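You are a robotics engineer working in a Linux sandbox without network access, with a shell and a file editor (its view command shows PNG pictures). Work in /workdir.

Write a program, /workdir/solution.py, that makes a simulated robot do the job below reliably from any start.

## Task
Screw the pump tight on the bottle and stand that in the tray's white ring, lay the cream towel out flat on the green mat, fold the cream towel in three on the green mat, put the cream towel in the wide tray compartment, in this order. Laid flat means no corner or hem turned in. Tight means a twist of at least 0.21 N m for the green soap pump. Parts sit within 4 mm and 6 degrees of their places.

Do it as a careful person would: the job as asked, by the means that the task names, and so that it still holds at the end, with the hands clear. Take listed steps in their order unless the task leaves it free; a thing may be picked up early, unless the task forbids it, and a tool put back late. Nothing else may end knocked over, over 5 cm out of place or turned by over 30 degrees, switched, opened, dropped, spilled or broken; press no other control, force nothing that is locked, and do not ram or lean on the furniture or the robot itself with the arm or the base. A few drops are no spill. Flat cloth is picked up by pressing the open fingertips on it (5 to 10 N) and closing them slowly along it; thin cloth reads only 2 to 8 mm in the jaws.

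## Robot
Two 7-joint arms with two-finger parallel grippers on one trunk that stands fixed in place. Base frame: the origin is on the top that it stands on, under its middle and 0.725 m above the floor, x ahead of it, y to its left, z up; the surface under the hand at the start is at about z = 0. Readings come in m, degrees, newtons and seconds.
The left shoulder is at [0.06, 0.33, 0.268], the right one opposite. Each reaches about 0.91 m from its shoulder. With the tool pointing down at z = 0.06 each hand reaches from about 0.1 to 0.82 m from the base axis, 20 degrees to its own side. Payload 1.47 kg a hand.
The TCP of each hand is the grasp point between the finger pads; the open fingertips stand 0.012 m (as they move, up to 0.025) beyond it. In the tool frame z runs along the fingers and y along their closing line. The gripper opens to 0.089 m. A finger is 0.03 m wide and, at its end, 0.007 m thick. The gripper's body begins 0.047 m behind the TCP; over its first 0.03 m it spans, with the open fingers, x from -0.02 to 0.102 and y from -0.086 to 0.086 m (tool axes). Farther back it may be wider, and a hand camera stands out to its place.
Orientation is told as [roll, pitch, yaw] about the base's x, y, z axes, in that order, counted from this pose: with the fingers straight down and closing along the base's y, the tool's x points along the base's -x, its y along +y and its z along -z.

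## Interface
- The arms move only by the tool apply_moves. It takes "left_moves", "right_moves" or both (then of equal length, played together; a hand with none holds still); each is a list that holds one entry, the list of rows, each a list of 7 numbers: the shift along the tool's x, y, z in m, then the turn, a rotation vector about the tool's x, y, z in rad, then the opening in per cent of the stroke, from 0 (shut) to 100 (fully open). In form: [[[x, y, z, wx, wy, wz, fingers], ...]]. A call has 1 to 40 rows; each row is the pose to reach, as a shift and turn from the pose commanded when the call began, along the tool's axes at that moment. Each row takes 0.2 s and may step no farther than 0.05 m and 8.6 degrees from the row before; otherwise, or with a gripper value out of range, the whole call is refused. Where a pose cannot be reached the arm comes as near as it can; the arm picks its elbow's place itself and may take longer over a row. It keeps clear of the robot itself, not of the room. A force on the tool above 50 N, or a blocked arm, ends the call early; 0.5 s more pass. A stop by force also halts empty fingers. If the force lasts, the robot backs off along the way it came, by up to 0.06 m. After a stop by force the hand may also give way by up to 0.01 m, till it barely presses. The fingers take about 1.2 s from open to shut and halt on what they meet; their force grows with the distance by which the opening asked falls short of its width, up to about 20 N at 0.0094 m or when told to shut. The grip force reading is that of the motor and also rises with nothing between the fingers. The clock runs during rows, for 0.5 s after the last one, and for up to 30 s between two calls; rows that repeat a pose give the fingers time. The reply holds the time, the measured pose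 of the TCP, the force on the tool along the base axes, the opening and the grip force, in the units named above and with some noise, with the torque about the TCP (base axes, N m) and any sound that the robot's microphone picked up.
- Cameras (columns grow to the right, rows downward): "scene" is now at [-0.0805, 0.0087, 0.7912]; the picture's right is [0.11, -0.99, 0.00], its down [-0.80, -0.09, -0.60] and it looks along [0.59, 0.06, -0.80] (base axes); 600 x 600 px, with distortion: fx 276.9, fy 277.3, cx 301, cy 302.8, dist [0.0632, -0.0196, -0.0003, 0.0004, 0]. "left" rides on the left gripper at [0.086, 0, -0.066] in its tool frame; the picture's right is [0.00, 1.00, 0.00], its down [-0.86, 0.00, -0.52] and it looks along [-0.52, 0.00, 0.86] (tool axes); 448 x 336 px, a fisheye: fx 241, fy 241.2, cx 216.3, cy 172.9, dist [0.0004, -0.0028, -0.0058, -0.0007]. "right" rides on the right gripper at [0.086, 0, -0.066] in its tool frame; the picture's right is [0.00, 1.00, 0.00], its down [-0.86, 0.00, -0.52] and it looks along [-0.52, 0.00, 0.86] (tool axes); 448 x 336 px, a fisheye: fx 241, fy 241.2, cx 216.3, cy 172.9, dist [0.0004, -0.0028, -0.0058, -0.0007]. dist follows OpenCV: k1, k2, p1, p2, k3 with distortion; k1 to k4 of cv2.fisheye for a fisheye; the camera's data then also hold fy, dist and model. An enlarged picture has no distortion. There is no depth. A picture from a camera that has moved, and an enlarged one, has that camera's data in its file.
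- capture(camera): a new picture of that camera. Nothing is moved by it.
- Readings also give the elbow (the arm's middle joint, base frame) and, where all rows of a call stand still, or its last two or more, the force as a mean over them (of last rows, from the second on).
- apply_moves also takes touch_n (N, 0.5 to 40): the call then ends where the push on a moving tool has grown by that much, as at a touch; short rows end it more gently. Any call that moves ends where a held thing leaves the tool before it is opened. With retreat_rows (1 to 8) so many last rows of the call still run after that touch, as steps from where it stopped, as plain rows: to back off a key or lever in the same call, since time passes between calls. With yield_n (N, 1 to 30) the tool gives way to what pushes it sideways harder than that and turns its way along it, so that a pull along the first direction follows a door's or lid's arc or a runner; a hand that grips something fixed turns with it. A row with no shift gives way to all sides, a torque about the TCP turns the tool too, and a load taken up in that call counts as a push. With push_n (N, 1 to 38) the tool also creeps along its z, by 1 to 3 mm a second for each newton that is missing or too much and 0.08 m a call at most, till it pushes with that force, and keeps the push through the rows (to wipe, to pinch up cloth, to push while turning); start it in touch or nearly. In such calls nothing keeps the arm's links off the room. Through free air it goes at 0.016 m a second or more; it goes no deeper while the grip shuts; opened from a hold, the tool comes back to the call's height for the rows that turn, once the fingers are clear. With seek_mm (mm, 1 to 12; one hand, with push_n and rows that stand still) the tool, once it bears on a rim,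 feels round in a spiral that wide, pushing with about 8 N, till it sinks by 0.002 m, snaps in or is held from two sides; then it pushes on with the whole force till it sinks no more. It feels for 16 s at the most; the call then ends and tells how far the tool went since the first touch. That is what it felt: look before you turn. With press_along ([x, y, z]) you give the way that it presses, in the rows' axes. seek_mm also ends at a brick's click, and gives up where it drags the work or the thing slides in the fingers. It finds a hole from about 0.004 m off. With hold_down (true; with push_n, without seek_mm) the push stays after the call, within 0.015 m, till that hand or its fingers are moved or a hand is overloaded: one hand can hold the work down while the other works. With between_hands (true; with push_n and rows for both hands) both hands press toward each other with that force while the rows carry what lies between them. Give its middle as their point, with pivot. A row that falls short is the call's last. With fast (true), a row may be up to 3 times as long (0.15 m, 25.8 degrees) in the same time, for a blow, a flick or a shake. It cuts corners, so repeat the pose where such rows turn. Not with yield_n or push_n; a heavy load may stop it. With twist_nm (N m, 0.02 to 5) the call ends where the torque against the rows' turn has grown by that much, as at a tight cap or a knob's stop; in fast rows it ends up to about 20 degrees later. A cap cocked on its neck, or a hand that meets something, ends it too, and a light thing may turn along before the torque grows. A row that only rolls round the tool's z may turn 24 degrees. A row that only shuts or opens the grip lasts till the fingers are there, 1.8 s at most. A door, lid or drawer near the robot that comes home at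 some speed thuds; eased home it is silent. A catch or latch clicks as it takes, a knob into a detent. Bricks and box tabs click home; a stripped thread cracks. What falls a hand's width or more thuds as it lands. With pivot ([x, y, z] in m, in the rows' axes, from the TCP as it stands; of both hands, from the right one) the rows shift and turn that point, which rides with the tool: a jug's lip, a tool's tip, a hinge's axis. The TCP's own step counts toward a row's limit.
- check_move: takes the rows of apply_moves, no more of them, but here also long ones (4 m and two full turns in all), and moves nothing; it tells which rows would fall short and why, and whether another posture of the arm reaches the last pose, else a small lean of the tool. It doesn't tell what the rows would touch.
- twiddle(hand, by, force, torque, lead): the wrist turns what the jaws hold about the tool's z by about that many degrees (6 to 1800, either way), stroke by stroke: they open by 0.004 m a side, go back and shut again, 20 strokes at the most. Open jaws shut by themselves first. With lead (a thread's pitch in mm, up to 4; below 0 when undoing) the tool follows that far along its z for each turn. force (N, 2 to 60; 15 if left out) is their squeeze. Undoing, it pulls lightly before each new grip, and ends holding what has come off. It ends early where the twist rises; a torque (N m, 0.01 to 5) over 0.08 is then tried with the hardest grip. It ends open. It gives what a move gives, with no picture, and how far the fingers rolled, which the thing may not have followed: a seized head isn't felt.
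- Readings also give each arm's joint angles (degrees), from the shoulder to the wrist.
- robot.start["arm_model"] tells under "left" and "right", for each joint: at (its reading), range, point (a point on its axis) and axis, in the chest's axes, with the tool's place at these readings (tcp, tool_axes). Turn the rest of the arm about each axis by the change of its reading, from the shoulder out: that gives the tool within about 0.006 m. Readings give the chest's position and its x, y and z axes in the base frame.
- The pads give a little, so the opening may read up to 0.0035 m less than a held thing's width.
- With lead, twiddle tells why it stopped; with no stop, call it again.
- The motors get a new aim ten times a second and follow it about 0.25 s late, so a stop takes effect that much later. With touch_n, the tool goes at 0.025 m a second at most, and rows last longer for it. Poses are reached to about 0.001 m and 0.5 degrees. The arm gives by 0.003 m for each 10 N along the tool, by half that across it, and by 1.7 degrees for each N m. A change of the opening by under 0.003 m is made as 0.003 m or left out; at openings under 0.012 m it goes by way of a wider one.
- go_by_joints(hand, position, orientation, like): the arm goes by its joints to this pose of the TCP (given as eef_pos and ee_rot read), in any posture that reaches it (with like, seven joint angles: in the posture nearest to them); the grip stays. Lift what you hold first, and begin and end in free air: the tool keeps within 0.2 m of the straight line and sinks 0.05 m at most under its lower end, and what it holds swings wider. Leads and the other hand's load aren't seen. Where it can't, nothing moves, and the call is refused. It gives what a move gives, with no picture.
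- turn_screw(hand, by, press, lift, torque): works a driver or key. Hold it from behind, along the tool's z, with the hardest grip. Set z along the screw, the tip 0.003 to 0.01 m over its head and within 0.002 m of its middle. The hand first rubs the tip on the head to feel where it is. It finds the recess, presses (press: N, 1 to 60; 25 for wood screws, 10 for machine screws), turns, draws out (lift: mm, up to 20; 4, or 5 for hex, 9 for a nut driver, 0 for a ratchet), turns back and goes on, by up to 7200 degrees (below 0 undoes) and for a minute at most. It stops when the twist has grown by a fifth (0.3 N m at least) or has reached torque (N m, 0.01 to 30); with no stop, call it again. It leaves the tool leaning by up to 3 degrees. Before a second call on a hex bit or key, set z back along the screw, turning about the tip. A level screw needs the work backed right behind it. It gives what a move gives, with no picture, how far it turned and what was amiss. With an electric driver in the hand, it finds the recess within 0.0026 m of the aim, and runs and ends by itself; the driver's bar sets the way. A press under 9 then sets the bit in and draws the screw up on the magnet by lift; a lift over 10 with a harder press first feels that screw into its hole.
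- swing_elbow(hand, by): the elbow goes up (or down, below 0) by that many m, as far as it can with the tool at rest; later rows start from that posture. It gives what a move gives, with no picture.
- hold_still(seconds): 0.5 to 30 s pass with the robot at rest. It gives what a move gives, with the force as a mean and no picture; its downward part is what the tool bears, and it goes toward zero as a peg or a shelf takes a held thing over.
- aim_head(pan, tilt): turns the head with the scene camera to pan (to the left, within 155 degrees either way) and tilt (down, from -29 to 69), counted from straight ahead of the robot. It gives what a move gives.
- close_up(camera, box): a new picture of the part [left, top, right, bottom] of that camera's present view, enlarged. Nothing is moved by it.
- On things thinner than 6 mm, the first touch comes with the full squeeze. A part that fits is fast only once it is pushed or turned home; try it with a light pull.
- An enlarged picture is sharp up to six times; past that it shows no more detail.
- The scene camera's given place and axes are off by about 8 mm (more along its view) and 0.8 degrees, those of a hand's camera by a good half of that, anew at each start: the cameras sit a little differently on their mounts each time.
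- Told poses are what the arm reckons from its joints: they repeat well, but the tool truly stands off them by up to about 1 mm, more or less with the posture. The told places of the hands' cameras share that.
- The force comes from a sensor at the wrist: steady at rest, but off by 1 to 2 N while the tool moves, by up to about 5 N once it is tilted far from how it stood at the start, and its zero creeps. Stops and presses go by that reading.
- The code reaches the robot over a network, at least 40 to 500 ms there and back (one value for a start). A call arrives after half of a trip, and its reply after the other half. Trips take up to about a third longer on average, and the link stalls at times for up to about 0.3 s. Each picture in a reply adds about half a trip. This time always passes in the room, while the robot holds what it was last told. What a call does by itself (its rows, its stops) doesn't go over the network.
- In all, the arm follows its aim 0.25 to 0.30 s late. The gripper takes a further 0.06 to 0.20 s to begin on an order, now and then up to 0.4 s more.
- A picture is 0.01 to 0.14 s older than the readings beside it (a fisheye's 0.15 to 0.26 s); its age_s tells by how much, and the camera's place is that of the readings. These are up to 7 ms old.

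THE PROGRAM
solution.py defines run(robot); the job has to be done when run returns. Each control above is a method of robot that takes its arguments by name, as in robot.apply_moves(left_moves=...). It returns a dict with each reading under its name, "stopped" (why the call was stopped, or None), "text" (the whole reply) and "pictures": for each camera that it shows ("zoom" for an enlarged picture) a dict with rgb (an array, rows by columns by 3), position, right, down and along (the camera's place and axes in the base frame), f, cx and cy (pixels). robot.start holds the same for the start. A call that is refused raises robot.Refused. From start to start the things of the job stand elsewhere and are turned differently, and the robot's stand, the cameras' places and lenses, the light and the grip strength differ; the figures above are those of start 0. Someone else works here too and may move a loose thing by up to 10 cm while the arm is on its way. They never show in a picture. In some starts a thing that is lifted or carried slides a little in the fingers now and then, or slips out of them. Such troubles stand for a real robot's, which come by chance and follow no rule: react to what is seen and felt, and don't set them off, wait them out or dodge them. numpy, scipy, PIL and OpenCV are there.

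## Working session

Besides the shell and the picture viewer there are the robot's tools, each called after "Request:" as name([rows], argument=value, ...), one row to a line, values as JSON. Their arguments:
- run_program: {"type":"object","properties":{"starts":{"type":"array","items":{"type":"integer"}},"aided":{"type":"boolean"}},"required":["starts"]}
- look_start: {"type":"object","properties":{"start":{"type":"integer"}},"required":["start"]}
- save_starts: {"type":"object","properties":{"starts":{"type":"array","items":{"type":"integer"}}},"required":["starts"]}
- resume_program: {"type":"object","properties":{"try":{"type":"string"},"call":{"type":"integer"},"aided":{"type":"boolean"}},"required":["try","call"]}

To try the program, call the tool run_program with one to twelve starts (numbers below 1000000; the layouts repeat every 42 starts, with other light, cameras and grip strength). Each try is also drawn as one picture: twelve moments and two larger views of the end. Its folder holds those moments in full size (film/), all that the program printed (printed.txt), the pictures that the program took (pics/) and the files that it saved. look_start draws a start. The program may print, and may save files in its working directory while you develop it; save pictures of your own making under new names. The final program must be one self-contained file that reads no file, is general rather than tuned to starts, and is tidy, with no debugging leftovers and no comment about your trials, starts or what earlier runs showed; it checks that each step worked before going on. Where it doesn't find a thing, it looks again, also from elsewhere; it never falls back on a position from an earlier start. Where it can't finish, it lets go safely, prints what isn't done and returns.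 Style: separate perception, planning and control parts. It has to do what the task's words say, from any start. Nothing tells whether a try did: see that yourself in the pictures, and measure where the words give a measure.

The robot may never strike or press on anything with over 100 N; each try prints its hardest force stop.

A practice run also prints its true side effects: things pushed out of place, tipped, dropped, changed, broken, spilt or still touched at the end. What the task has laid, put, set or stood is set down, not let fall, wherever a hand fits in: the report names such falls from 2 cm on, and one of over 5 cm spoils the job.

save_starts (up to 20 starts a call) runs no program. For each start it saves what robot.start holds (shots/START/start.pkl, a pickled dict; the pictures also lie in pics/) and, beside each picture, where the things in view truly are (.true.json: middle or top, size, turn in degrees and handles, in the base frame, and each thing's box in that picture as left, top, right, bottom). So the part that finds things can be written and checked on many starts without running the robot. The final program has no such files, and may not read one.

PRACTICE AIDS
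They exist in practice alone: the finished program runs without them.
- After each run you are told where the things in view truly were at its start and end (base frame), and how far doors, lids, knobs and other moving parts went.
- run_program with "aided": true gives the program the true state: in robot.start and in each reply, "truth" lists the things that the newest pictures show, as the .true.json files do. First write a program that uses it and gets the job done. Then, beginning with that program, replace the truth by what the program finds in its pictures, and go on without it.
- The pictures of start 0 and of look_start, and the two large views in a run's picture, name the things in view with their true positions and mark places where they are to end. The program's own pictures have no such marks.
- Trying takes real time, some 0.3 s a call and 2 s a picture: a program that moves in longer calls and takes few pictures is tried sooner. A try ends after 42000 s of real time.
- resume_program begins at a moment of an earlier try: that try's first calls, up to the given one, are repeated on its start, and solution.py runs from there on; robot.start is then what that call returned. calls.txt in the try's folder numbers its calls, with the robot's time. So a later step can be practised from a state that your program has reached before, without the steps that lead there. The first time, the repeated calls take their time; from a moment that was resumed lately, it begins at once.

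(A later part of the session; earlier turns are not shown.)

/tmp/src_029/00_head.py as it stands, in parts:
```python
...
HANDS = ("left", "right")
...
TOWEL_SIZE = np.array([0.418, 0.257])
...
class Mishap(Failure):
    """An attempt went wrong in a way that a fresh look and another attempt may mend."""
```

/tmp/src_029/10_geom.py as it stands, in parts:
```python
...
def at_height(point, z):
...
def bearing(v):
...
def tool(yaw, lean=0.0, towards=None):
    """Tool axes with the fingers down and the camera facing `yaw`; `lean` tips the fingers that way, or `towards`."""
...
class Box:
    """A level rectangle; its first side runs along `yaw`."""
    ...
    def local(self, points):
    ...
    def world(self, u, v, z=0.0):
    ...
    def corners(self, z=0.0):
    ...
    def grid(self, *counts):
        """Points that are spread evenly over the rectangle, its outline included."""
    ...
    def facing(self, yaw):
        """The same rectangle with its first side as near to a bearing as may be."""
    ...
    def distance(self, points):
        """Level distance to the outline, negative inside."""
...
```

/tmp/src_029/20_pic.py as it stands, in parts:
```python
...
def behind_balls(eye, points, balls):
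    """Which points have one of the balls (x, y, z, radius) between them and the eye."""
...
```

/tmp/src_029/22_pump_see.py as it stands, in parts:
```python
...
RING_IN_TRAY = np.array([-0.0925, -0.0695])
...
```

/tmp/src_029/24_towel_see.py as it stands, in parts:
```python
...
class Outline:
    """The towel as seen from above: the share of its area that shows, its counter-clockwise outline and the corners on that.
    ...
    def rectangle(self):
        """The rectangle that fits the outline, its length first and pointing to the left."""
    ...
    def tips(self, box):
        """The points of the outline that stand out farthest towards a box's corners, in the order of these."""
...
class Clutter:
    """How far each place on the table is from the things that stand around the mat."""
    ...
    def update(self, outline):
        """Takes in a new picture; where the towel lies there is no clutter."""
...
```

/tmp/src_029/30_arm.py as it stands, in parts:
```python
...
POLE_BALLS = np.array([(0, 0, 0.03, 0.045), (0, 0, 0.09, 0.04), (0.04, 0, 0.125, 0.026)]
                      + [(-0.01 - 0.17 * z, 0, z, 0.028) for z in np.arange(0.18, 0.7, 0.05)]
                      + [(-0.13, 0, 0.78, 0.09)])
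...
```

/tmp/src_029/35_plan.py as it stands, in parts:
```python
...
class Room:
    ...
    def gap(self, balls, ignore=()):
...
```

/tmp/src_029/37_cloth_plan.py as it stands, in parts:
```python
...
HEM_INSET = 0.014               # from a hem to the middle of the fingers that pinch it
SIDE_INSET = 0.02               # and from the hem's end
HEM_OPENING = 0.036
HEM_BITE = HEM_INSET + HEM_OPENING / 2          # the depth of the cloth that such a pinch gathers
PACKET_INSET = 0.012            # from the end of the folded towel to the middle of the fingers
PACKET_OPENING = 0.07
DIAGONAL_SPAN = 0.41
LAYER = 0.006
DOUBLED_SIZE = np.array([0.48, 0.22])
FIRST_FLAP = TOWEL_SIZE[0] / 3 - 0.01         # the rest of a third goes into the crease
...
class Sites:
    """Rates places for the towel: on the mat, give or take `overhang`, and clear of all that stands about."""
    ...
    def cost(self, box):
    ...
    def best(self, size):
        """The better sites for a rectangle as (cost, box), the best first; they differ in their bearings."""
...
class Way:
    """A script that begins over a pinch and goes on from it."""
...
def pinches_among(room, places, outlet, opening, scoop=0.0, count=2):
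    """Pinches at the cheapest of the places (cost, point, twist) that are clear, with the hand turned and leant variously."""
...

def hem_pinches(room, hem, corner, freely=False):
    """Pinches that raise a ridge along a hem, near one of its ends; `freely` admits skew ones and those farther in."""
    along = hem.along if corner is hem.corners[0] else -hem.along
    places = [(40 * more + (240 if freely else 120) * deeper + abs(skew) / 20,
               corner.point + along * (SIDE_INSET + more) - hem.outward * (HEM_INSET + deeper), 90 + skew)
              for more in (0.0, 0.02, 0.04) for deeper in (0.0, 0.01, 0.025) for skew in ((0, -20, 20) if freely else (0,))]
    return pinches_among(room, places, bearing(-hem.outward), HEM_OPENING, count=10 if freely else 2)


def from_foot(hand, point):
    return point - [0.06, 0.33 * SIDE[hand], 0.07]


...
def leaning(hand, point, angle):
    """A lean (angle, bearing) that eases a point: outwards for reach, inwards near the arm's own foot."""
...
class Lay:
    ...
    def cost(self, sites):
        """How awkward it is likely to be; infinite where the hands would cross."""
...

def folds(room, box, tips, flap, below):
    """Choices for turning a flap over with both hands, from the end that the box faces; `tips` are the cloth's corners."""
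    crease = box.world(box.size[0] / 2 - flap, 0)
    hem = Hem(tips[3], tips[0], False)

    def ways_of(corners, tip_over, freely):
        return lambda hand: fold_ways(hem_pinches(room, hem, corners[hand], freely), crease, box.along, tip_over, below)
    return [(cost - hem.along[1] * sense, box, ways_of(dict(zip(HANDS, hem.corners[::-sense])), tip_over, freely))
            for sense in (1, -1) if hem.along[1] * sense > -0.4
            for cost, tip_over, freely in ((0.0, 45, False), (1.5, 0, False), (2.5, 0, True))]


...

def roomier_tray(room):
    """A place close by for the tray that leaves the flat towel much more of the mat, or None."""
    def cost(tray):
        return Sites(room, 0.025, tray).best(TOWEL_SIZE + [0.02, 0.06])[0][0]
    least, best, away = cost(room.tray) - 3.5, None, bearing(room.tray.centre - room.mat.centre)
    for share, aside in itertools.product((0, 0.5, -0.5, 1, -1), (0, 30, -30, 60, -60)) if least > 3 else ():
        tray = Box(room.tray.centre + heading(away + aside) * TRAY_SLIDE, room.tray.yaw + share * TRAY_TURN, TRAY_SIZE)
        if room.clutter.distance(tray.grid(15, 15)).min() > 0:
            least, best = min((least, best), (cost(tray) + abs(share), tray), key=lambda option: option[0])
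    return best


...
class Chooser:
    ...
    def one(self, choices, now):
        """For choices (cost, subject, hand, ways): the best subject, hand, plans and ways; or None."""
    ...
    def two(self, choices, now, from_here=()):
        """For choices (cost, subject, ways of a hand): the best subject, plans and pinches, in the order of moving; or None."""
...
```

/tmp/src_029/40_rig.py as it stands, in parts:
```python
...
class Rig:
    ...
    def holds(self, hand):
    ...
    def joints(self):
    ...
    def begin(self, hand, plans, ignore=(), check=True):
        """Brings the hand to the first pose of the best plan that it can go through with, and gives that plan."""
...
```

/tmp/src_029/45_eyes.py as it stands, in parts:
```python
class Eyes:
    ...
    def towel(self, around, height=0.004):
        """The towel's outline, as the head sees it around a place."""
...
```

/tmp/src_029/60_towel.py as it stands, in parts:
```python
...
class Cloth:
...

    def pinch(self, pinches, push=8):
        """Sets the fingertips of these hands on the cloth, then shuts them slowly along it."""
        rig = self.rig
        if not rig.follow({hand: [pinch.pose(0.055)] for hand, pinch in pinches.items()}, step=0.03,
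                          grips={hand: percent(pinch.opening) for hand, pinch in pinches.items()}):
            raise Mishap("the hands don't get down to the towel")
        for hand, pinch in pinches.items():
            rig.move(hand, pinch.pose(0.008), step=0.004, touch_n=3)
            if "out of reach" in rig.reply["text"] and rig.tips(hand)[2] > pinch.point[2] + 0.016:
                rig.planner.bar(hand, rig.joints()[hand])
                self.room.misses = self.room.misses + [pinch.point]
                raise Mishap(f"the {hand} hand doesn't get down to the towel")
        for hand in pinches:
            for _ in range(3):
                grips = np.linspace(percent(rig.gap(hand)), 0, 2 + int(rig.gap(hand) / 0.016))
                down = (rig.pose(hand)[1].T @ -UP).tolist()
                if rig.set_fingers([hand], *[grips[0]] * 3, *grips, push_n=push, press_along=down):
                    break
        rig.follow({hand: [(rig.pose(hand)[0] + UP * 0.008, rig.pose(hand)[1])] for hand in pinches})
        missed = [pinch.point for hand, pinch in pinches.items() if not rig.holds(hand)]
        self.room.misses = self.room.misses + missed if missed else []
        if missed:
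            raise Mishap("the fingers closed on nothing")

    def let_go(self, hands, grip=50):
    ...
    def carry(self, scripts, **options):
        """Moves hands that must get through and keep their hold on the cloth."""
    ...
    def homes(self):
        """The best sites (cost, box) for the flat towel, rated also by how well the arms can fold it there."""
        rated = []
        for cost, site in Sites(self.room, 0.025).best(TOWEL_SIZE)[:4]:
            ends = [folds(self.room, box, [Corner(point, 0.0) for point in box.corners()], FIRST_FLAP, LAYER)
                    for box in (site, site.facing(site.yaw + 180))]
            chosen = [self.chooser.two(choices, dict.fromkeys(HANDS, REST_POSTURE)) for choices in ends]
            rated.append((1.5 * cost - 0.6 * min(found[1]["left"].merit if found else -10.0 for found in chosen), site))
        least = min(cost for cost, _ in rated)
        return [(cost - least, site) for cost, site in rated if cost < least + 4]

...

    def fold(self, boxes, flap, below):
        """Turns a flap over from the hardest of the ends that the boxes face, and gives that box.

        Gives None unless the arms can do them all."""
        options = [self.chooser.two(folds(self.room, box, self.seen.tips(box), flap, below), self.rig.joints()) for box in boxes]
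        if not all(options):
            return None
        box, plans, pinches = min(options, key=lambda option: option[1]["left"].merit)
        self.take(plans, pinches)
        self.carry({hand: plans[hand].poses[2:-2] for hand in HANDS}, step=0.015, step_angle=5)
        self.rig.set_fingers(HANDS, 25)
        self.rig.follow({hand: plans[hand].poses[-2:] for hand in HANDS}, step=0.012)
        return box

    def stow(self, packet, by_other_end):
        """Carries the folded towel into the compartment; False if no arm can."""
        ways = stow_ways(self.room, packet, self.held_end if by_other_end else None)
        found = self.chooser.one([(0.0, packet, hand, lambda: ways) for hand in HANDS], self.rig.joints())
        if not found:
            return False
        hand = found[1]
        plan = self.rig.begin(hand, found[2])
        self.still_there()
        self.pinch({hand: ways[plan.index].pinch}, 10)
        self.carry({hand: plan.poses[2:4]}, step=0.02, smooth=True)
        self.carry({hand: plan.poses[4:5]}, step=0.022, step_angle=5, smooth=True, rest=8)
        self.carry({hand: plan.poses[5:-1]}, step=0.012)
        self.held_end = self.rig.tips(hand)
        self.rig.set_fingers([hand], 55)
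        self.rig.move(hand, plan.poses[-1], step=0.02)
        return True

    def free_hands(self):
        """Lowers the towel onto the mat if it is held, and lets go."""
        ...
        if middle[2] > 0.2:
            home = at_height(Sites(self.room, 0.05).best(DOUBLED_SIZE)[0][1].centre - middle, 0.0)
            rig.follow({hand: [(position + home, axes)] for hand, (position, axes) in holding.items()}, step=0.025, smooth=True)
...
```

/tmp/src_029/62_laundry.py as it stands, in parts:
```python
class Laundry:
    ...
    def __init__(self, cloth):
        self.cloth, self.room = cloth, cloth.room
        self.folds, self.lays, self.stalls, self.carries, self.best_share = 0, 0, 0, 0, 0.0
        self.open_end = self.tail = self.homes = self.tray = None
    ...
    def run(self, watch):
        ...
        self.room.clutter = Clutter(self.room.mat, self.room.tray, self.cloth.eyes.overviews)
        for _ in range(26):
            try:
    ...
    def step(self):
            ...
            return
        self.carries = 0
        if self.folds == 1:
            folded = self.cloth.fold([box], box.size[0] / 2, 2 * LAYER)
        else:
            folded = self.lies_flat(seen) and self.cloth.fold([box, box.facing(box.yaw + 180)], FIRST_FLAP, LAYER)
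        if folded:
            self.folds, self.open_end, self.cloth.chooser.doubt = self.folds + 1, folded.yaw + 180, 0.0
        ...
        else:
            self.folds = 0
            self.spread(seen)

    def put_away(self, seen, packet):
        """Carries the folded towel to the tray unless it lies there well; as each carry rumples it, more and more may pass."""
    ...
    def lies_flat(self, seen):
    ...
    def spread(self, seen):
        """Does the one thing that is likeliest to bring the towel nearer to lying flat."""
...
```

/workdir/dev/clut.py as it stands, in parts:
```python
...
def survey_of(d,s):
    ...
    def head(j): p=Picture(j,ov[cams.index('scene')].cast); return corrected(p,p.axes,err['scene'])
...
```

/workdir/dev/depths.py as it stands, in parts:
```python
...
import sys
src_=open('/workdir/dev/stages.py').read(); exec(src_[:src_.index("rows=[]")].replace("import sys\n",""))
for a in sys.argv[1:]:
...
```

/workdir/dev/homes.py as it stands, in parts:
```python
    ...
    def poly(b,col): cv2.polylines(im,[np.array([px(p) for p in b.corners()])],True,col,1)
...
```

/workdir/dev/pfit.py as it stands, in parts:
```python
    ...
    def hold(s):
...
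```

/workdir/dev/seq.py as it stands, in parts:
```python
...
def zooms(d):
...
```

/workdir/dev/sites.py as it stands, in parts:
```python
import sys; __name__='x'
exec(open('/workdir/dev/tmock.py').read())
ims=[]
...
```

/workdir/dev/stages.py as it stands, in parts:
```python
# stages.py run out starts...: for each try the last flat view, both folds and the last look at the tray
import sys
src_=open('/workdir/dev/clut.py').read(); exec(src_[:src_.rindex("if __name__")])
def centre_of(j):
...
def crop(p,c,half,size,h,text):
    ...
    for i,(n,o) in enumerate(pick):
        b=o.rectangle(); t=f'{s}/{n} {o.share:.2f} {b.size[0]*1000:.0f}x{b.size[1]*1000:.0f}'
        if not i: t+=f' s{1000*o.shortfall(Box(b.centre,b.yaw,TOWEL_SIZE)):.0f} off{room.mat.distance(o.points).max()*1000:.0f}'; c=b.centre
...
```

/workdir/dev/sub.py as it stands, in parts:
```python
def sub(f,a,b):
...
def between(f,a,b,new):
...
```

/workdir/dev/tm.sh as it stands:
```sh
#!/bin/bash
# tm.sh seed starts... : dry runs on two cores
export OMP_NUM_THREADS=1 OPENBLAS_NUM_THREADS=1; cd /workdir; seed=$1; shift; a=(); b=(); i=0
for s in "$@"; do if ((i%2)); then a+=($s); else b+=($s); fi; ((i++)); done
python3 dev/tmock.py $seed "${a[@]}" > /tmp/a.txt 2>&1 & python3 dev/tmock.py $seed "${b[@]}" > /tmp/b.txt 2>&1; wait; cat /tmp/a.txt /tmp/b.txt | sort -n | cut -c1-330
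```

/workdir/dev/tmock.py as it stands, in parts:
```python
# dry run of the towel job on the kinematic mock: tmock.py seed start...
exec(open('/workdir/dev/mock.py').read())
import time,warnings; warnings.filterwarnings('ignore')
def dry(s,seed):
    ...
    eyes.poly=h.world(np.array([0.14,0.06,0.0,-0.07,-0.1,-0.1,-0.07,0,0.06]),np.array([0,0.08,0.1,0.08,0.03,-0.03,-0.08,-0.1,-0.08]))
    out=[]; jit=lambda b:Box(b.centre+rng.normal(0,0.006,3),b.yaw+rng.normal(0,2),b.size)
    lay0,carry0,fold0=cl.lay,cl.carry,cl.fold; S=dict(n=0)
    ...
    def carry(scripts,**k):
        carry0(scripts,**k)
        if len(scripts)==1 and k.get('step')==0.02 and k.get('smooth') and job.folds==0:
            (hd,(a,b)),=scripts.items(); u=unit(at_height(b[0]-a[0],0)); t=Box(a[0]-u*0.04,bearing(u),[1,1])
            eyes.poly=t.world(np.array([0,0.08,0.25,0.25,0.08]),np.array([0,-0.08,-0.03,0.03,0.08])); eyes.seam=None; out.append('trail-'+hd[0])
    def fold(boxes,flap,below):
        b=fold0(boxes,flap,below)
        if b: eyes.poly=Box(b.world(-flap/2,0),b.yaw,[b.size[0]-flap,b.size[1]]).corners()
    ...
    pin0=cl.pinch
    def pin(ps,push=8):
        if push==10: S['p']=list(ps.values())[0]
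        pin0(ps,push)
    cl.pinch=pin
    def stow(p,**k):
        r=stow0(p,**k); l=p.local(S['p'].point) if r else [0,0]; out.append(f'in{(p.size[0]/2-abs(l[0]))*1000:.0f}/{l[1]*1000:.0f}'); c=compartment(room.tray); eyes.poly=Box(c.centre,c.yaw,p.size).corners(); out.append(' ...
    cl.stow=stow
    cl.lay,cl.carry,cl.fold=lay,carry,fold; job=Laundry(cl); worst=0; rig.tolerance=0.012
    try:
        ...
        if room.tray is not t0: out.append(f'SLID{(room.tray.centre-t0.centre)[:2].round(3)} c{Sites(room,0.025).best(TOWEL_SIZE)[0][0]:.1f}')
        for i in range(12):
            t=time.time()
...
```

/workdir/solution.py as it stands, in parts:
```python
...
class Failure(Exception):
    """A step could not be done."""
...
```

```bash
cd /workdir; cat > /tmp/h.py <<'E'
import sys
src_=open('/workdir/dev/stages.py').read(); exec(src_[:src_.index("rows=[]")].replace("import sys\n",""))
s=404; d=f'/workdir/runs/030_start{s}'; room,ov,head,cams=survey_of(d,s); Z=zooms(d)
room.clutter=Clutter(room.mat,room.tray,ov); T=[]
print('mat',room.mat.centre,room.mat.yaw,'tray',room.tray.centre,room.tray.yaw)
last=None
for n,j in Z:
    if np.linalg.norm(centre_of(j)-room.mat.centre)>0.2: continue
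    p=head(j); o=Outline(p,room.mat.centre,0.004,lambda P:behind_balls(p.position,P,(POLE_BALLS+[0,0,0,0.012])[:-2]),lambda P:room.mat.distance(P)<0.02)
    if last is None:
        room.clutter.update(o)
        for c,b in Sites(room,0.025).best(TOWEL_SIZE): print('site',round(c,1),b.centre.round(3),round(b.yaw),'tr',round(room.tray.distance(b.grid(30,30)).min()*1000),'off',round(room.mat.distance(b.corners()).max()*1000))
    if last is not None and (o.mask^last.mask).sum()*o.view.cell**2<0.008: continue
    last=o; b=o.rectangle(); print(n,round(o.share,2),b.centre.round(3),round(b.yaw),b.size.round(3),'tr',round(room.tray.distance(o.points).min()*1000), 'cost',round(Sites(room,0.025).cost(Box(b.centre,b.yaw,TOWEL_SIZE)),1))
    T.append(crop(p,room.mat.centre,0.36,330,0.004,f'{n} {o.share:.2f}'))
T=T[:12]; T+=[T[0]*0]*(-len(T)%4)
cv2.imwrite('/tmp/q.png',np.vstack([np.hstack(T[i:i+4]) for i in range(0,len(T),4)]))
E
python3 /tmp/h.py
```

```text
mat [0.3852 0.0204 0.    ] -89.94292456006876 tray [ 0.478  -0.3319  0.    ] -162.88577670644915
site 0.8 [0.36  0.039 0.   ] 105 tr 16 off 4
site 1.3 [0.385 0.011 0.   ] 0 tr 24 off 9
site 4.5 [0.37  0.045 0.   ] 120 tr 0 off 31
site 5.3 [0.363 0.045 0.   ] 60 tr -2 off 38
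site 5.6 [0.385 0.042 0.   ] 45 tr 13 off 39
site 6.7 [0.385 0.005 0.   ] 30 tr 24 off 45
157 0.33 [0.375 0.073 0.   ] 132 [0.236 0.148] tr 114 cost 19.1
172 0.37 [0.529 0.003 0.   ] 173 [0.415 0.103] tr 82 cost 73.3
192 0.42 [ 0.397 -0.013  0.   ] 1 [0.391 0.131] tr 59 cost 3.2
221 0.9 [0.362 0.05  0.   ] 105 [0.39  0.253] tr 27 cost 1.3
226 0.75 [0.362 0.035 0.   ] 108 [0.364 0.238] tr 28 cost 1.1
244 0.95 [0.347 0.021 0.   ] 100 [0.411 0.25 ] tr -9 cost 8.5
269 0.99 [0.368 0.029 0.   ] 105 [0.417 0.255] tr 4 cost 2.6
274 0.82 [0.371 0.01  0.   ] 106 [0.384 0.251] tr -13 cost 15.3
292 0.96 [0.343 0.026 0.   ] 101 [0.418 0.252] tr 1 cost 3.3
313 1.0 [0.371 0.032 0.   ] 105 [0.417 0.257] tr 6 cost 2.1
331 0.69 [0.363 0.084 0.   ] 103 [0.279 0.261] tr 123 cost 19.5
337 0.54 [0.356 0.068 0.   ] 101 [0.25  0.241] tr 129 cost 6.7
350 0.36 [0.385 0.03  0.   ] 14 [0.277 0.139] tr 139 cost 4.2
354 0.19 [0.377 0.063 0.   ] 15 [0.277 0.071] tr 211 cost 5.9
```

View /tmp/q.png

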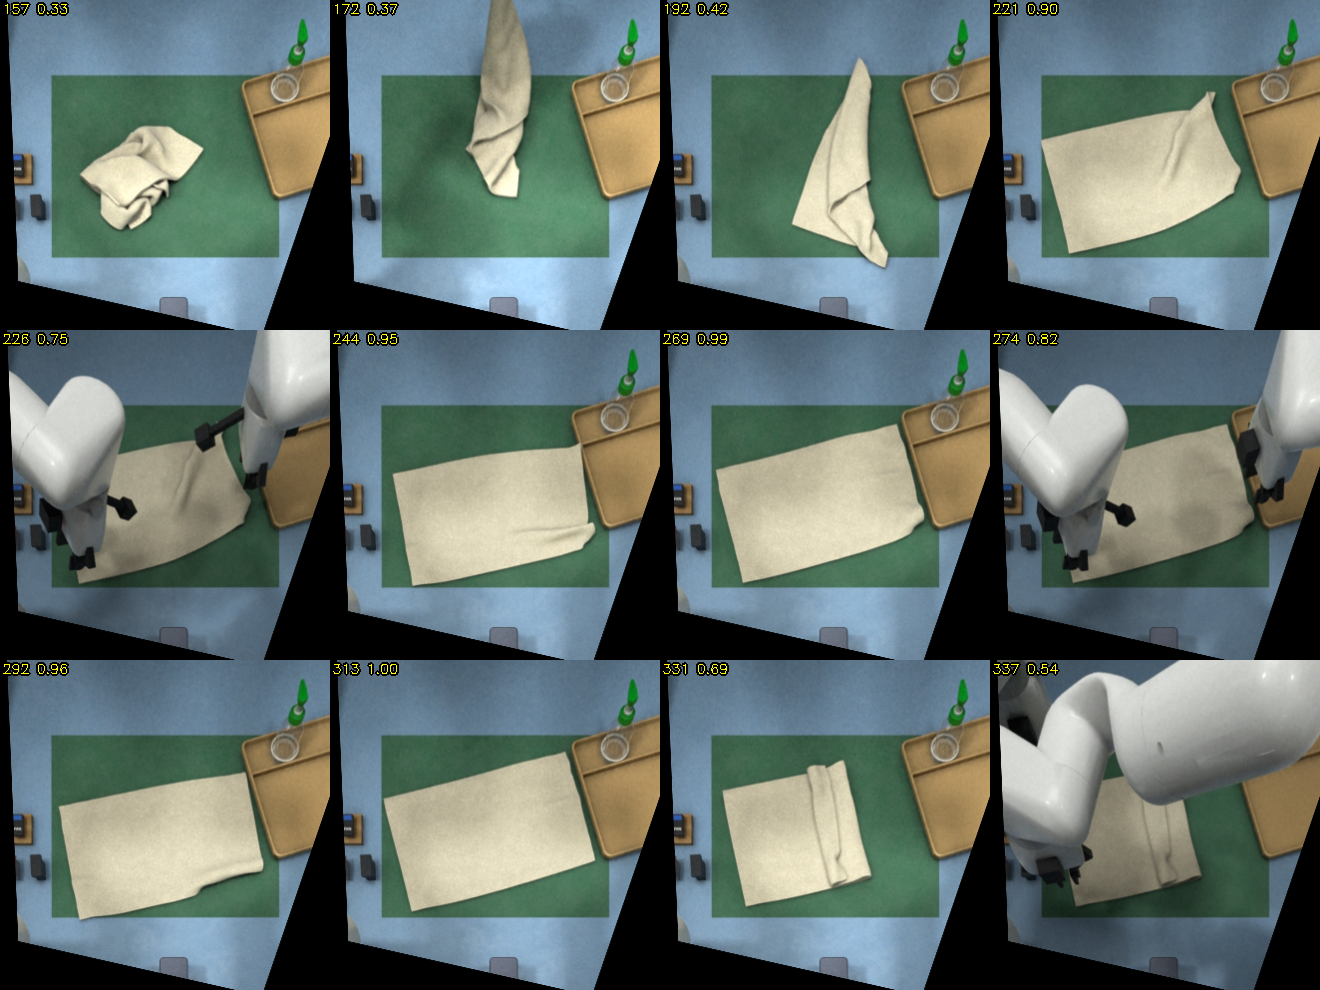

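```bash
cd /workdir; python3 - <<'E'
exec(open('/workdir/dev/sub.py').read())
P='37_cloth_plan.py'
sub(P,"""PACKET_INSET = 0.012 ""","""HEM_LEEWAY = 0.025              # how much farther in that pinch may be
FLAP_LEEWAY = 0.005             # and how much for a fold, where a deeper one leaves the hem doubled back
PACKET_INSET = 0.012 """)
sub(P,"""PACKET_OPENING = 0.07
""","""PACKET_OPENING = 0.07
ONE_LAYER = 0.0058              # the widest that fingers read with a single layer pinched
BOTTLE_BERTH = 0.14
""")
between(P,"def hem_pinches","def from_foot",'''def hem_pinches(room, hem, corner, leeway=HEM_LEEWAY, freely=False):
    """Pinches that raise a ridge along a hem, near one of its ends; `freely` admits skew ones and those farther in."""
    along = hem.along if corner is hem.corners[0] else -hem.along
    places = [(40 * more + (6 if freely else 3) * deeper + abs(skew) / 20,
               corner.point + along * (SIDE_INSET + more) - hem.outward * (HEM_INSET + deeper * leeway), 90 + skew)
              for more in (0.0, 0.02, 0.04) for deeper in (0.0, 0.4, 1.0) for skew in ((0, -20, 20) if freely else (0,))]
    return pinches_among(room, places, bearing(-hem.outward), HEM_OPENING, count=10 if freely else 2)


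def heap_pinches(room, towel):
    """Wide pinches about the middle of a heap."""
    inner = towel.view.points[ndimage.binary_erosion(towel.mask, iterations=10)][::61]
    places = [(30 * np.linalg.norm(point - inner.mean(0)), point, twist) for point in inner for twist in (0, 90)]
    return pinches_among(room, places, room.tray.yaw, 0.071)


''')
sub(P,"def folds(room, box, tips, flap, below):","def folds(room, box, tips, flap, below, leeway):")
sub(P,"hem_pinches(room, hem, corners[hand], freely)","hem_pinches(room, hem, corners[hand], leeway, freely)")
sub(P,"def roomier_tray(room):",'''def return_scripts(room, hand, pose, home):
    """Scripts (cost, poses) that take the towel, as it hangs from a hand, straight up, round the bottle and down at `home`."""
    line = Box(pose[0], bearing(home - pose[0]), [0, 0])
    ahead, aside = line.local(room.tray.world(*RING_IN_TRAY))
    in_the_way = ahead > 0 and abs(aside) < BOTTLE_BERTH
    middle = line.world(ahead, aside - np.sign(aside) * BOTTLE_BERTH) if in_the_way else (pose[0] + home) / 2
    scripts = []
    for height, swivel, lean in itertools.product((0.62, 0.55, 0.48), (0, -50, 50), (0, 25, 50)):
        points = [at_height(point, height) for point in (pose[0], middle, home)] + [at_height(home, 0.06)]
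        scripts.append((-20 * (height - 0.62) + abs(swivel) / 100 + lean / 100,
                        [(p, tool(bearing(-pose[1][:, 0]) + swivel, *leaning(hand, p, lean))) for p in points]))
    return scripts


def fetch_ways(room, hand, pinches, home):
    return [Way(pinch, [pinch.pose(0.2)] + poses, cost)
            for pinch in pinches for cost, poses in return_scripts(room, hand, pinch.pose(0.2), home)]


def roomier_tray(room):''')
T='60_towel.py'
sub(T,'''    def pinch(self, pinches, push=8):
        """Sets the fingertips of these hands on the cloth, then shuts them slowly along it."""''','''    def pinch(self, pinches, push=8, least=0.0):
        """Sets the fingertips of these hands on the cloth, then shuts them slowly along it; `least` is the thinnest good hold."""''')
sub(T,"if not rig.holds(hand)]\n        self.room.misses","if not rig.holds(hand) or rig.gap(hand) < least]\n        self.room.misses")
sub(T,'"the fingers closed on nothing"','"the fingers closed on too little"')
sub(T,"FIRST_FLAP, LAYER)\n                    for box in","FIRST_FLAP, LAYER, 0.0)\n                    for box in")
sub(T,"def fold(self, boxes, flap, below):","def fold(self, boxes, flap, below, leeway):")
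sub(T,"""        options = [self.chooser.two(folds(self.room, box, self.seen.tips(box), flap, below), self.rig.joints()) for box in boxes]
""","""        options = [self.chooser.two(folds(self.room, box, self.seen.tips(box), flap, below, leeway), self.rig.joints())
                   for box in boxes]
""")
sub(T,"""ways[plan.index].pinch}, 10)
        self.carry({hand: plan.poses[2:4]}, step=0.02, smooth=True)
        self.carry({hand: plan.poses[4:5]}, step=0.022, step_angle=5, smooth=True, rest=8)
""","""ways[plan.index].pinch}, 10, ONE_LAYER + 0.001)
        self.carry({hand: plan.poses[2:4]}, step=0.02, smooth=True)
        if self.rig.gap(hand) > ONE_LAYER:
            self.carry({hand: plan.poses[4:5]}, step=0.022, step_angle=5, smooth=True, rest=8)
        if self.rig.gap(hand) <= ONE_LAYER:
            self.bring_back(hand)
            raise Mishap("layers have slid from the fingers, so that the folds are open")
""")
sub(T,"    def free_hands(self):",'''    def free_place(self):
        return Sites(self.room, 0.05).best(DOUBLED_SIZE)[0][1].centre

    def bring_back(self, hand):
        """Takes the towel that hangs from a hand back to the mat."""
        pose = self.rig.pose(hand)
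        costs, scripts = zip(*return_scripts(self.room, hand, pose, self.free_place()))
        for plan in self.rig.planner.one(hand, [[pose] + poses for poses in scripts], self.rig.joints(), costs, True)[:1]:
            self.carry({hand: plan.poses[1:]}, step=0.025, smooth=True)

    def fetch(self):
        """Takes the rumpled towel out of the tray and lets it down on the mat; False if no arm can."""
        pinches, home = heap_pinches(self.room, self.seen), self.free_place()
        choices = [(0.0, None, hand, lambda hand=hand: fetch_ways(self.room, hand, pinches, home)) for hand in HANDS]
        found = self.chooser.one(choices, self.rig.joints())
        if not found:
            return False
        _, hand, plans, ways = found
        plan = self.rig.begin(hand, plans)
        self.pinch({hand: ways[plan.index].pinch})
        self.carry({hand: plan.poses[2:]}, step=0.025, smooth=True)
        self.let_go([hand])
        return True

    def free_hands(self):''')
sub(T,"at_height(Sites(self.room, 0.05).best(DOUBLED_SIZE)[0][1].centre - middle, 0.0)","at_height(self.free_place() - middle, 0.0)")
L='62_laundry.py'
sub(L,"self.folds, self.lays, self.stalls, self.carries, self.best_share = 0, 0, 0, 0, 0.0","self.folds, self.lays, self.stalls, self.refusals, self.carries, self.best_share = 0, 0, 0, 0, 0, 0.0")
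sub(L,"for _ in range(26):","for _ in range(23):")
sub(L,"""        self.carries = 0
        if self.folds == 1:
            folded = self.cloth.fold([box], box.size[0] / 2, 2 * LAYER)
        else:
            folded = self.lies_flat(seen) and self.cloth.fold([box, box.facing(box.yaw + 180)], FIRST_FLAP, LAYER)
""","""        self.carries, leeway = 0, FLAP_LEEWAY if self.refusals < 3 else HEM_LEEWAY
        if self.folds == 1:
            folded = self.cloth.fold([box], box.size[0] / 2, 2 * LAYER, leeway + 0.003)
        else:
            folded = self.lies_flat(seen) and self.cloth.fold([box, box.facing(box.yaw + 180)], FIRST_FLAP, LAYER, leeway)
""")
sub(L,"""        else:
            self.folds = 0
            self.spread(seen)
""","""        else:
            self.folds, self.refusals = 0, self.refusals + (folded is None)
            if not (np.mean(room.tray.distance(seen.points) < 0) > 0.35 and self.cloth.fetch()):
                self.spread(seen)
""")
E
cat src/*.py > /tmp/new.py; python3 dev/undef.py /tmp/new.py; awk 'length>130{print FILENAME":"FNR": "length}' src/*.py; cat dev/mock.py; sed -n 1,107p src/10_geom.py | grep -n -A8 "^def tool\|^def smoothed\|def local\|def world\|def __init__"
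```

```text
# kinematic stand-in for the robot, for dry runs
exec(open('/workdir/dev/off.py').read())
class Mock:
    class Refused(Exception): pass
    def __init__(s,st):
        s.start=st; s.arms={h:Arm(st,h) for h in HANDS}; s.q={h:np.radians(st[h+'_joint angles']) for h in HANDS}; s.g={h:0.0888 for h in HANDS}; s.t=0; s.n=0; s.short=[]
    def pose(s,h):
        p,a=s.arms[h].forward(s.q[h][None])[:2]; return p[0],a[0]
    def reply(s,stopped=None,text=''):
        s.n+=1; r=dict(clock=round(s.t,1),stopped=stopped,text=text,pictures={})
        for h in HANDS:
            p,a=s.pose(h); r.update({h+'_eef_pos':p.tolist(),h+'_ee_rot':reading_from_axes(a).tolist(),h+'_finger_gap':s.g[h],h+'_force':[0,0,0],h+'_wrist_torque':[0,0,0],h+'_joint angles':np.degrees(s.q[h]).tolist(),h+'_grasp_force':0})
        return r
    def go_by_joints(s,hand,position,orientation,like):
        s.t+=1.5+np.abs(s.q[hand]-np.radians(like)).max()*0.8; s.q[hand]=np.radians(like); return s.reply()
    def hold_still(s,seconds): s.t+=seconds; return s.reply()
    def swing_elbow(s,hand,by):
        arm=s.arms[hand]; p,a=s.pose(hand); z=lambda q:arm.balls(q)[:,FIRST_ELBOW_BALL,2]; q=s.q[hand][None]; z0=z(q)[0]
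        for _ in range(60):
            c,miss=arm.solve(q+np.random.default_rng(_).normal(0,0.05,(12,7)),np.tile(p,(12,1)),np.tile(a,(12,1,1)),6); ok=(miss<1e-3)&(arm.room_in_joints(c)>0)
            if not ok.any() or z(q)[0]>z0+by: break
            q=c[ok][[z(c[ok]).argmax()]]
        s.q[hand]=q[0]; s.t+=3; return s.reply()
    def check_move(s,**k): return dict(text='ok')
    def apply_moves(s,touch_n=None,push_n=None,press_along=None,**k):
        stopped=None; text=''
        for key,(rows,) in k.items():
            h=key[:-6]; p0,a0=s.pose(h); last=np.zeros(6); assert 1<=len(rows)<=40,len(rows)
            for r in rows:
                r=np.array(r); assert np.linalg.norm(r[:3]-last[:3])<=0.0501 and np.degrees((Rotation.from_rotvec(last[3:6]).inv()*Rotation.from_rotvec(r[3:6])).magnitude())<8.61 and 0<=r[6]<=100,(r,last); last=r[:6]
                p=p0+a0@r[:3]; a=a0@Rotation.from_rotvec(r[3:6]).as_matrix(); s.g[h]=max(0.004,r[6]/100*0.089)
                if touch_n and (p+a[:,2]*tip_reach(s.g[h]))[2]<0.001: stopped='touch'; break
                q,miss=s.arms[h].solve(s.q[h][None],p[None],a[None],8); s.q[h]=q[0]
                if miss[0]>0.004 or s.arms[h].room_in_joints(q)[0]<0: text='out of reach'; s.short.append((s.n,h,p.round(3)))
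        s.t+=0.2*len(rows)+0.7
        return s.reply(stopped,text)
def painted(st,room,poly,seam=None):
    n=1100; f=700; pos=at_height(np.mean(poly,0),0.8)
    pic=Picture(dict(rgb=np.zeros((n,n,3),np.uint8),f=f,cx=n/2,cy=n/2,position=pos,right=[0,-1,0],down=[-1,0,0],along=[0,0,-1]))
    col=lambda k,l:(np.exp([HUES[k][0],0,HUES[k][1]])*l).tolist()
    pic.rgb[:]=col(MAT,80); cv2.fillPoly(pic.rgb,[np.round(pic.project(np.array(poly)*[1,1,0]+[0,0,0.004])*16).astype(np.int32)],col(TOWEL,160),shift=4)
    if seam is not None: cv2.line(pic.rgb,*[tuple(int(v) for v in np.round(pic.project(at_height(q,0.004))*16)) for q in seam],col(TOWEL,120),2,cv2.LINE_AA,4)
    return pic
def setup(s):
    st,T=load(s); room=true_room(T); m=Mock(st); pl=Planner(st,room); rig=Rig(m,pl); rig.reply={**m.reply(),'pictures':st['pictures']}; eyes=Eyes(rig)
    import os; room.nozzle=bearing(room.tray.world(*RING_IN_TRAY)-room.mat.centre)+float(os.environ.get('NOZ',60))-room.tray.yaw; room.set_tray(room.tray)
    p=Picture(st['pictures']['scene'],eyes.casts['scene']); mat,err=calibrate([('scene',p.axes,p)],room.mat); q=corrected(p,p.axes,err['scene'])
    ch=turn(UP,room.mat.yaw-mat.yaw); eyes.overviews=[q.carried(ch,room.mat.centre-ch@mat.centre)]
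    eyes.poly=eyes.seam=None; eyes.towel=lambda around,*a: Outline(painted(st,room,eyes.poly,eyes.seam),at_height(around,0),0.004,lambda P:P[...,0]>9,lambda P:P[...,0]<9)
    return m,rig,eyes,Cloth(rig,eyes),T
28:def tool(yaw, lean=0.0, towards=None):
29-    """Tool axes with the fingers down and the camera facing `yaw`; `lean` tips the fingers that way, or `towards`."""
30-    return turn(heading((yaw if towards is None else towards) + 90), -lean) @ turn(UP, yaw) @ TOOL_DOWN
31-
32-
33-def axes_from_reading(angles):
34-    return Rotation.from_euler("xyz", angles, degrees=True).as_matrix() @ TOOL_DOWN
35-
36-
--
54:    def __init__(self, centre, yaw, size):
55-        self.centre, self.yaw, self.size = at_height(centre, 0.0), float(yaw), np.asarray(size, float)
56-        self.along, self.across = heading(yaw), heading(yaw + 90)
57-
58:    def local(self, points):
59-        offset = np.asarray(points)[..., :2] - self.centre[:2]
60-        return np.stack([offset @ self.along[:2], offset @ self.across[:2]], -1)
61-
62:    def world(self, u, v, z=0.0):
63-        u, v = np.asarray(u, float)[..., None], np.asarray(v, float)[..., None]
64-        return self.centre + u * self.along + v * self.across + z * UP
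65-
66-    def corners(self, z=0.0):
67-        return self.world(np.array([1, -1, -1, 1]) * self.size[0] / 2, np.array([1, 1, -1, -1]) * self.size[1] / 2, z)
68-
69-    def grid(self, *counts):
70-        """Points that are spread evenly over the rectangle, its outline included."""
--
101:def smoothed(start, track, width=5):
102-    """The running mean of a track of poses: it sets off and stops gently, so that what hangs from the hand hardly swings."""
103-    poses = [start] * (width - 1) + track + track[-1:] * (width - 1)
104-    positions, spins = np.array([pose[0] for pose in poses]), Rotation.from_matrix([pose[1] for pose in poses])
105-    return [(positions[i:i + width].mean(0), spins[i:i + width].mean().as_matrix()) for i in range(len(poses) - width + 1)]
106-
107-
```

```bash
cd /workdir; cat src/*.py > /tmp/new.py; head -12 dev/off.py | cut -c1-200; python3 - <<'E'
s=open('/workdir/dev/mock.py').read()
if 's.thick' not in s:
    s=s.replace("s.short=[]\n","s.short=[]; s.thick=0.004; s.next=[]\n",1)
    s=s.replace("        stopped=None; text=''\n","        stopped=None; text=''\n        if push_n: s.thick=(s.next.pop(0) if s.next else 0.011) if push_n==10 else 0.004\n",1)
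    s=s.replace("max(0.004,r[6]","max(s.thick,r[6]")
    open('/workdir/dev/mock.py','w').write(s)
s=open('/workdir/dev/tmock.py').read()
if 'MODE' not in s:
    s=s.replace("def fold(boxes,flap,below):\n        b=fold0(boxes,flap,below)","def fold(boxes,flap,below,lw):\n        b=fold0(boxes,flap,below,lw)")
    s=s.replace("def pin(ps,push=8):","def pin(ps,push=8,least=0.0):").replace("pin0(ps,push)","pin0(ps,push,least)")
    s=s.replace("        carry0(scripts,**k)\n","""        if k.get('rest')==8 and 's' in MODE: MODE.remove('s'); m.thick=0.0045
        n0=len(m.short); here={h:rig.pose(h)[0] for h in scripts}
        carry0(scripts,**k)
        if k.get('step')==0.025:
            (hd,ps),=scripts.items(); P=np.array([here[hd]]+[p for p,_ in ps]); L=np.vstack([np.linspace(a,b,20) for a,b in zip(P,P[1:])]); bt=room.tray.world(*RING_IN_TRAY)
            out.append(f"BACK-{hd[0]} h{P[:,2].max():.2f} b{np.linalg.norm((L-bt)[:,:2],axis=1).min():.2f}/{np.linalg.norm((P[0]-bt)[:2]):.2f} cl{room.clutter.distance(L).min():.2f}")
            eyes.poly=heap-heap.mean(0)+at_height(P[-1],0); eyes.seam=None; S['n']=1
            if 'x' in MODE: raise Failure('enough')
""")
    s=s.replace("    out=[]; jit=","    heap=eyes.poly.copy(); MODE=set(os.environ.get('MODE','')); m.next=[0.0045]*('t' in MODE)\n    out=[]; jit=")
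    s=s.replace("out.append('stow'); return r","out.append('stow')\n        if 'r' in MODE: MODE.remove('r'); eyes.poly=c.world(np.array([.17,.1,0,-.12,-.16,-.1,0,.1]),np.array([0,.05,.07,.04,0,-.05,-.04,-.07]))\n        return r")
    s=s.replace("import time,","import os,time,").replace("range(12):","range(23):")
    s=s.replace("        for i in range(23):","""        out.append('H'+','.join(f"{h.yaw:.0f}/tr{room.tray.distance(h.grid(30,30)).min()*1000:.0f}/{c:.1f}" for c,h in job.homes))
        if 'f' in MODE: b=min(job.homes,key=lambda h:h[0])[1]; eyes.poly=jit(b).corners(); S['n']=1
        for i in range(23):""")
    open('/workdir/dev/tmock.py','w').write(s)
E
sed -i 's/cut -c1-330/cut -c1-420/' dev/tm.sh; cp solution.py /tmp/solution_030.py; cat src/*.py > solution.py; time MODE=ftsx dev/tm.sh 3 19 26 5 17 11 0
```

```text
# offline helper: loads the library
import glob,pickle,json,sys
src=''.join(open(f).read() for f in sorted(glob.glob('/workdir/src/[0-8]*.py')))
exec(compile(src,'lib','exec'),globals())
np.set_printoptions(precision=4,suppress=True,linewidth=200)
def load(s):
    st=pickle.load(open(f'/workdir/shots/{s}/start.pkl','rb')); T={}
    for f in sorted(glob.glob(f'/workdir/shots/{s}/pics/*.true.json')):
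        d=json.load(open(f))
        for t in (d if isinstance(d,list) else d.get('things',d.get('truth',[]))): T[t['name']]=t
    return st,T
def true_room(T):
0 t=126 cpu=12.0 prep11s c1.6 H0/tr14/0.0,60/tr6/2.2,84/tr5/2.2 fold178 fold358 MISHAP(n too little []) BACK-r h0.62 b0.14/0.14 cl0.05 FAIL enough
5 t=144 cpu=10.7 slideTrue 22 prep9s c4.5 SLID[ 0.032 -0.014] c1.9 H90/tr25/0.0 fold268 fold88 MISHAP(n too little []) BACK-l h0.62 b0.14/0.14 cl0.31 FAIL enough
11 t=123 cpu=8.0 prep10s c3.8 H84/tr23/0.0 fold80 fold260 MISHAP(n too little []) BACK-l h0.62 b0.11/0.15 cl0.25 FAIL enough
17 t=143 cpu=12.5 slideTrue 11 prep8s c11.4 SLID[0.035 0.001] c4.1 H84/tr12/0.0 fold262 fold82 MISHAP(n too little []) BACK-r h0.62 b0.15/0.15 cl0.25 FAIL enough
19 t=146 cpu=9.1 slideTrue 22 prep9s c15.7 SLID[0.035 0.003] c4.2 H84/tr10/0.0 fold265 fold85 MISHAP(n too little []) BACK-r h0.62 b0.11/0.13 cl0.19 FAIL enough
26 t=119 cpu=14.7 prep8s c1.0 H0/tr23/0.0 fold180 fold359 MISHAP(n too little []) BACK-r h0.62 b0.13/0.13 cl0.28 FAIL enough
real	2m3.759s
user	3m39.230s
sys	0m7.997s
```

```bash
cd /workdir; time MODE=frx dev/tm.sh 4 1 3 7 10 15 19 23 24 27 35 36 41 13 38 5 17 22 28 30 37 2 4
```

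```text
1 t=144 cpu=11.5 prep5s c1.8 H90/tr14/0.0 fold270 fold90 in12/-0 stow BACK-r h0.62 b0.13/0.14 cl0.20 FAIL enough
2 t=135 cpu=17.7 prep11s c1.3 H0/tr26/0.0 fold181 fold1 in12/0 stow BACK-r h0.62 b0.15/0.15 cl0.26 FAIL enough
3 t=137 cpu=9.9 prep4s c5.5 H90/tr22/0.0 fold269 fold89 in43/0 stow BACK-r h0.62 b0.14/0.14 cl0.20 FAIL enough
4 t=142 cpu=11.1 prep11s c0.3 H90/tr24/0.0,0/tr19/1.0 fold87 fold267 in12/-0 stow BACK-r h0.62 b0.13/0.15 cl0.18 FAIL enough
5 t=162 cpu=10.7 slideTrue 22 prep9s c4.5 SLID[ 0.032 -0.014] c1.9 H90/tr25/0.0 fold271 fold91 in12/0 stow BACK-r h0.62 b0.13/0.14 cl0.24 FAIL enough
7 t=155 cpu=15.4 slideTrue -11 prep8s c1.9 SLID[0.034 0.007] c1.6 H90/tr16/0.0 fold88 fold268 in12/-20 stow BACK-r h0.62 b0.14/0.14 cl0.20 FAIL enough
10 t=152 cpu=13.1 slideTrue 11 prep7s c2.0 SLID[ 0.033 -0.01 ] c1.7 H90/tr24/0.0 fold95 fold275 in31/0 stow BACK-l h0.62 b0.14/0.15 cl0.20 FAIL enough
13 t=139 cpu=13.5 prep6s c1.4 H90/tr27/0.0 fold88 fold267 in12/-0 stow BACK-l h0.62 b0.15/0.15 cl0.23 FAIL enough
15 t=142 cpu=11.1 prep9s c5.6 H90/tr6/0.0,60/tr0/2.1 fold90 fold270 in12/-0 stow BACK-r h0.62 b0.14/0.14 cl0.21 FAIL enough
17 t=154 cpu=11.2 slideTrue 11 prep7s c11.4 SLID[0.035 0.001] c4.1 H84/tr12/0.0 fold261 fold81 in18/-0 stow BACK-r h0.62 b0.13/0.14 cl0.26 FAIL enough
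19 t=162 cpu=10.9 slideTrue 22 prep9s c15.7 SLID[0.035 0.003] c4.2 H84/tr10/0.0 fold265 fold85 in12/0 stow BACK-r h0.62 b0.12/0.15 cl0.19 FAIL enough
22 t=132 cpu=14.4 prep12s c1.3 H0/tr17/0.0,60/tr5/3.6 fold179 fold359 in12/0 stow BACK-r h0.62 b0.15/0.15 cl0.25 FAIL enough
23 t=135 cpu=13.1 prep7s c5.1 H84/tr1/3.3,60/tr-7/0.0 fold241 fold61 in12/-0 stow BACK-r h0.62 b0.15/0.15 cl0.24 FAIL enough
24 t=165 cpu=11.5 slideTrue 0 prep11s c3.1 SLID[ 0.035 -0.004] c2.0 H90/tr33/0.0 fold273 fold93 in12/0 stow BACK-r h0.62 b0.14/0.16 cl0.22 FAIL enough
27 t=158 cpu=9.2 slideTrue 22 prep9s c4.9 SLID[0.035 0.005] c2.1 H90/tr48/0.0 fold271 fold91 in12/-0 stow BACK-r h0.62 b0.13/0.15 cl0.18 FAIL enough
28 t=138 cpu=15.9 prep6s c1.4 H0/tr20/0.0 fold180 fold360 in12/-0 stow BACK-r h0.62 b0.15/0.15 cl0.22 FAIL enough
30 t=141 cpu=15.6 prep13s c1.3 H0/tr23/0.0 fold181 fold1 in12/0 stow BACK-r h0.62 b0.12/0.14 cl0.28 FAIL enough
35 t=146 cpu=11.3 prep4s c1.8 H90/tr13/0.0 fold91 fold271 in37/-0 stow BACK-l h0.62 b0.15/0.15 cl0.20 FAIL enough
36 t=161 cpu=11.2 slideTrue -22 prep9s c11.1 SLID[0.034 0.008] c1.9 H90/tr18/0.0 fold270 fold90 in31/0 stow BACK-r h0.62 b0.13/0.14 cl0.22 FAIL enough
37 t=131 cpu=17.7 prep12s c1.3 H0/tr23/0.0 fold181 fold1 in12/-0 stow BACK-r h0.62 b0.16/0.16 cl0.26 FAIL enough
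38 t=134 cpu=11.4 prep6s c1.9 H90/tr14/0.0 fold272 fold92 in12/0 stow BACK-r h0.62 b0.13/0.14 cl0.23 FAIL enough
41 t=163 cpu=7.5 slideTrue 22 prep9s c2.6 SLID[0.034 0.006] c1.7 H90/tr31/0.0 fold267 fold87 in12/0 stow BACK-l h0.62 b0.12/0.13 cl0.21 FAIL enough
real	6m36.959s
user	12m10.030s
sys	0m22.767s
```

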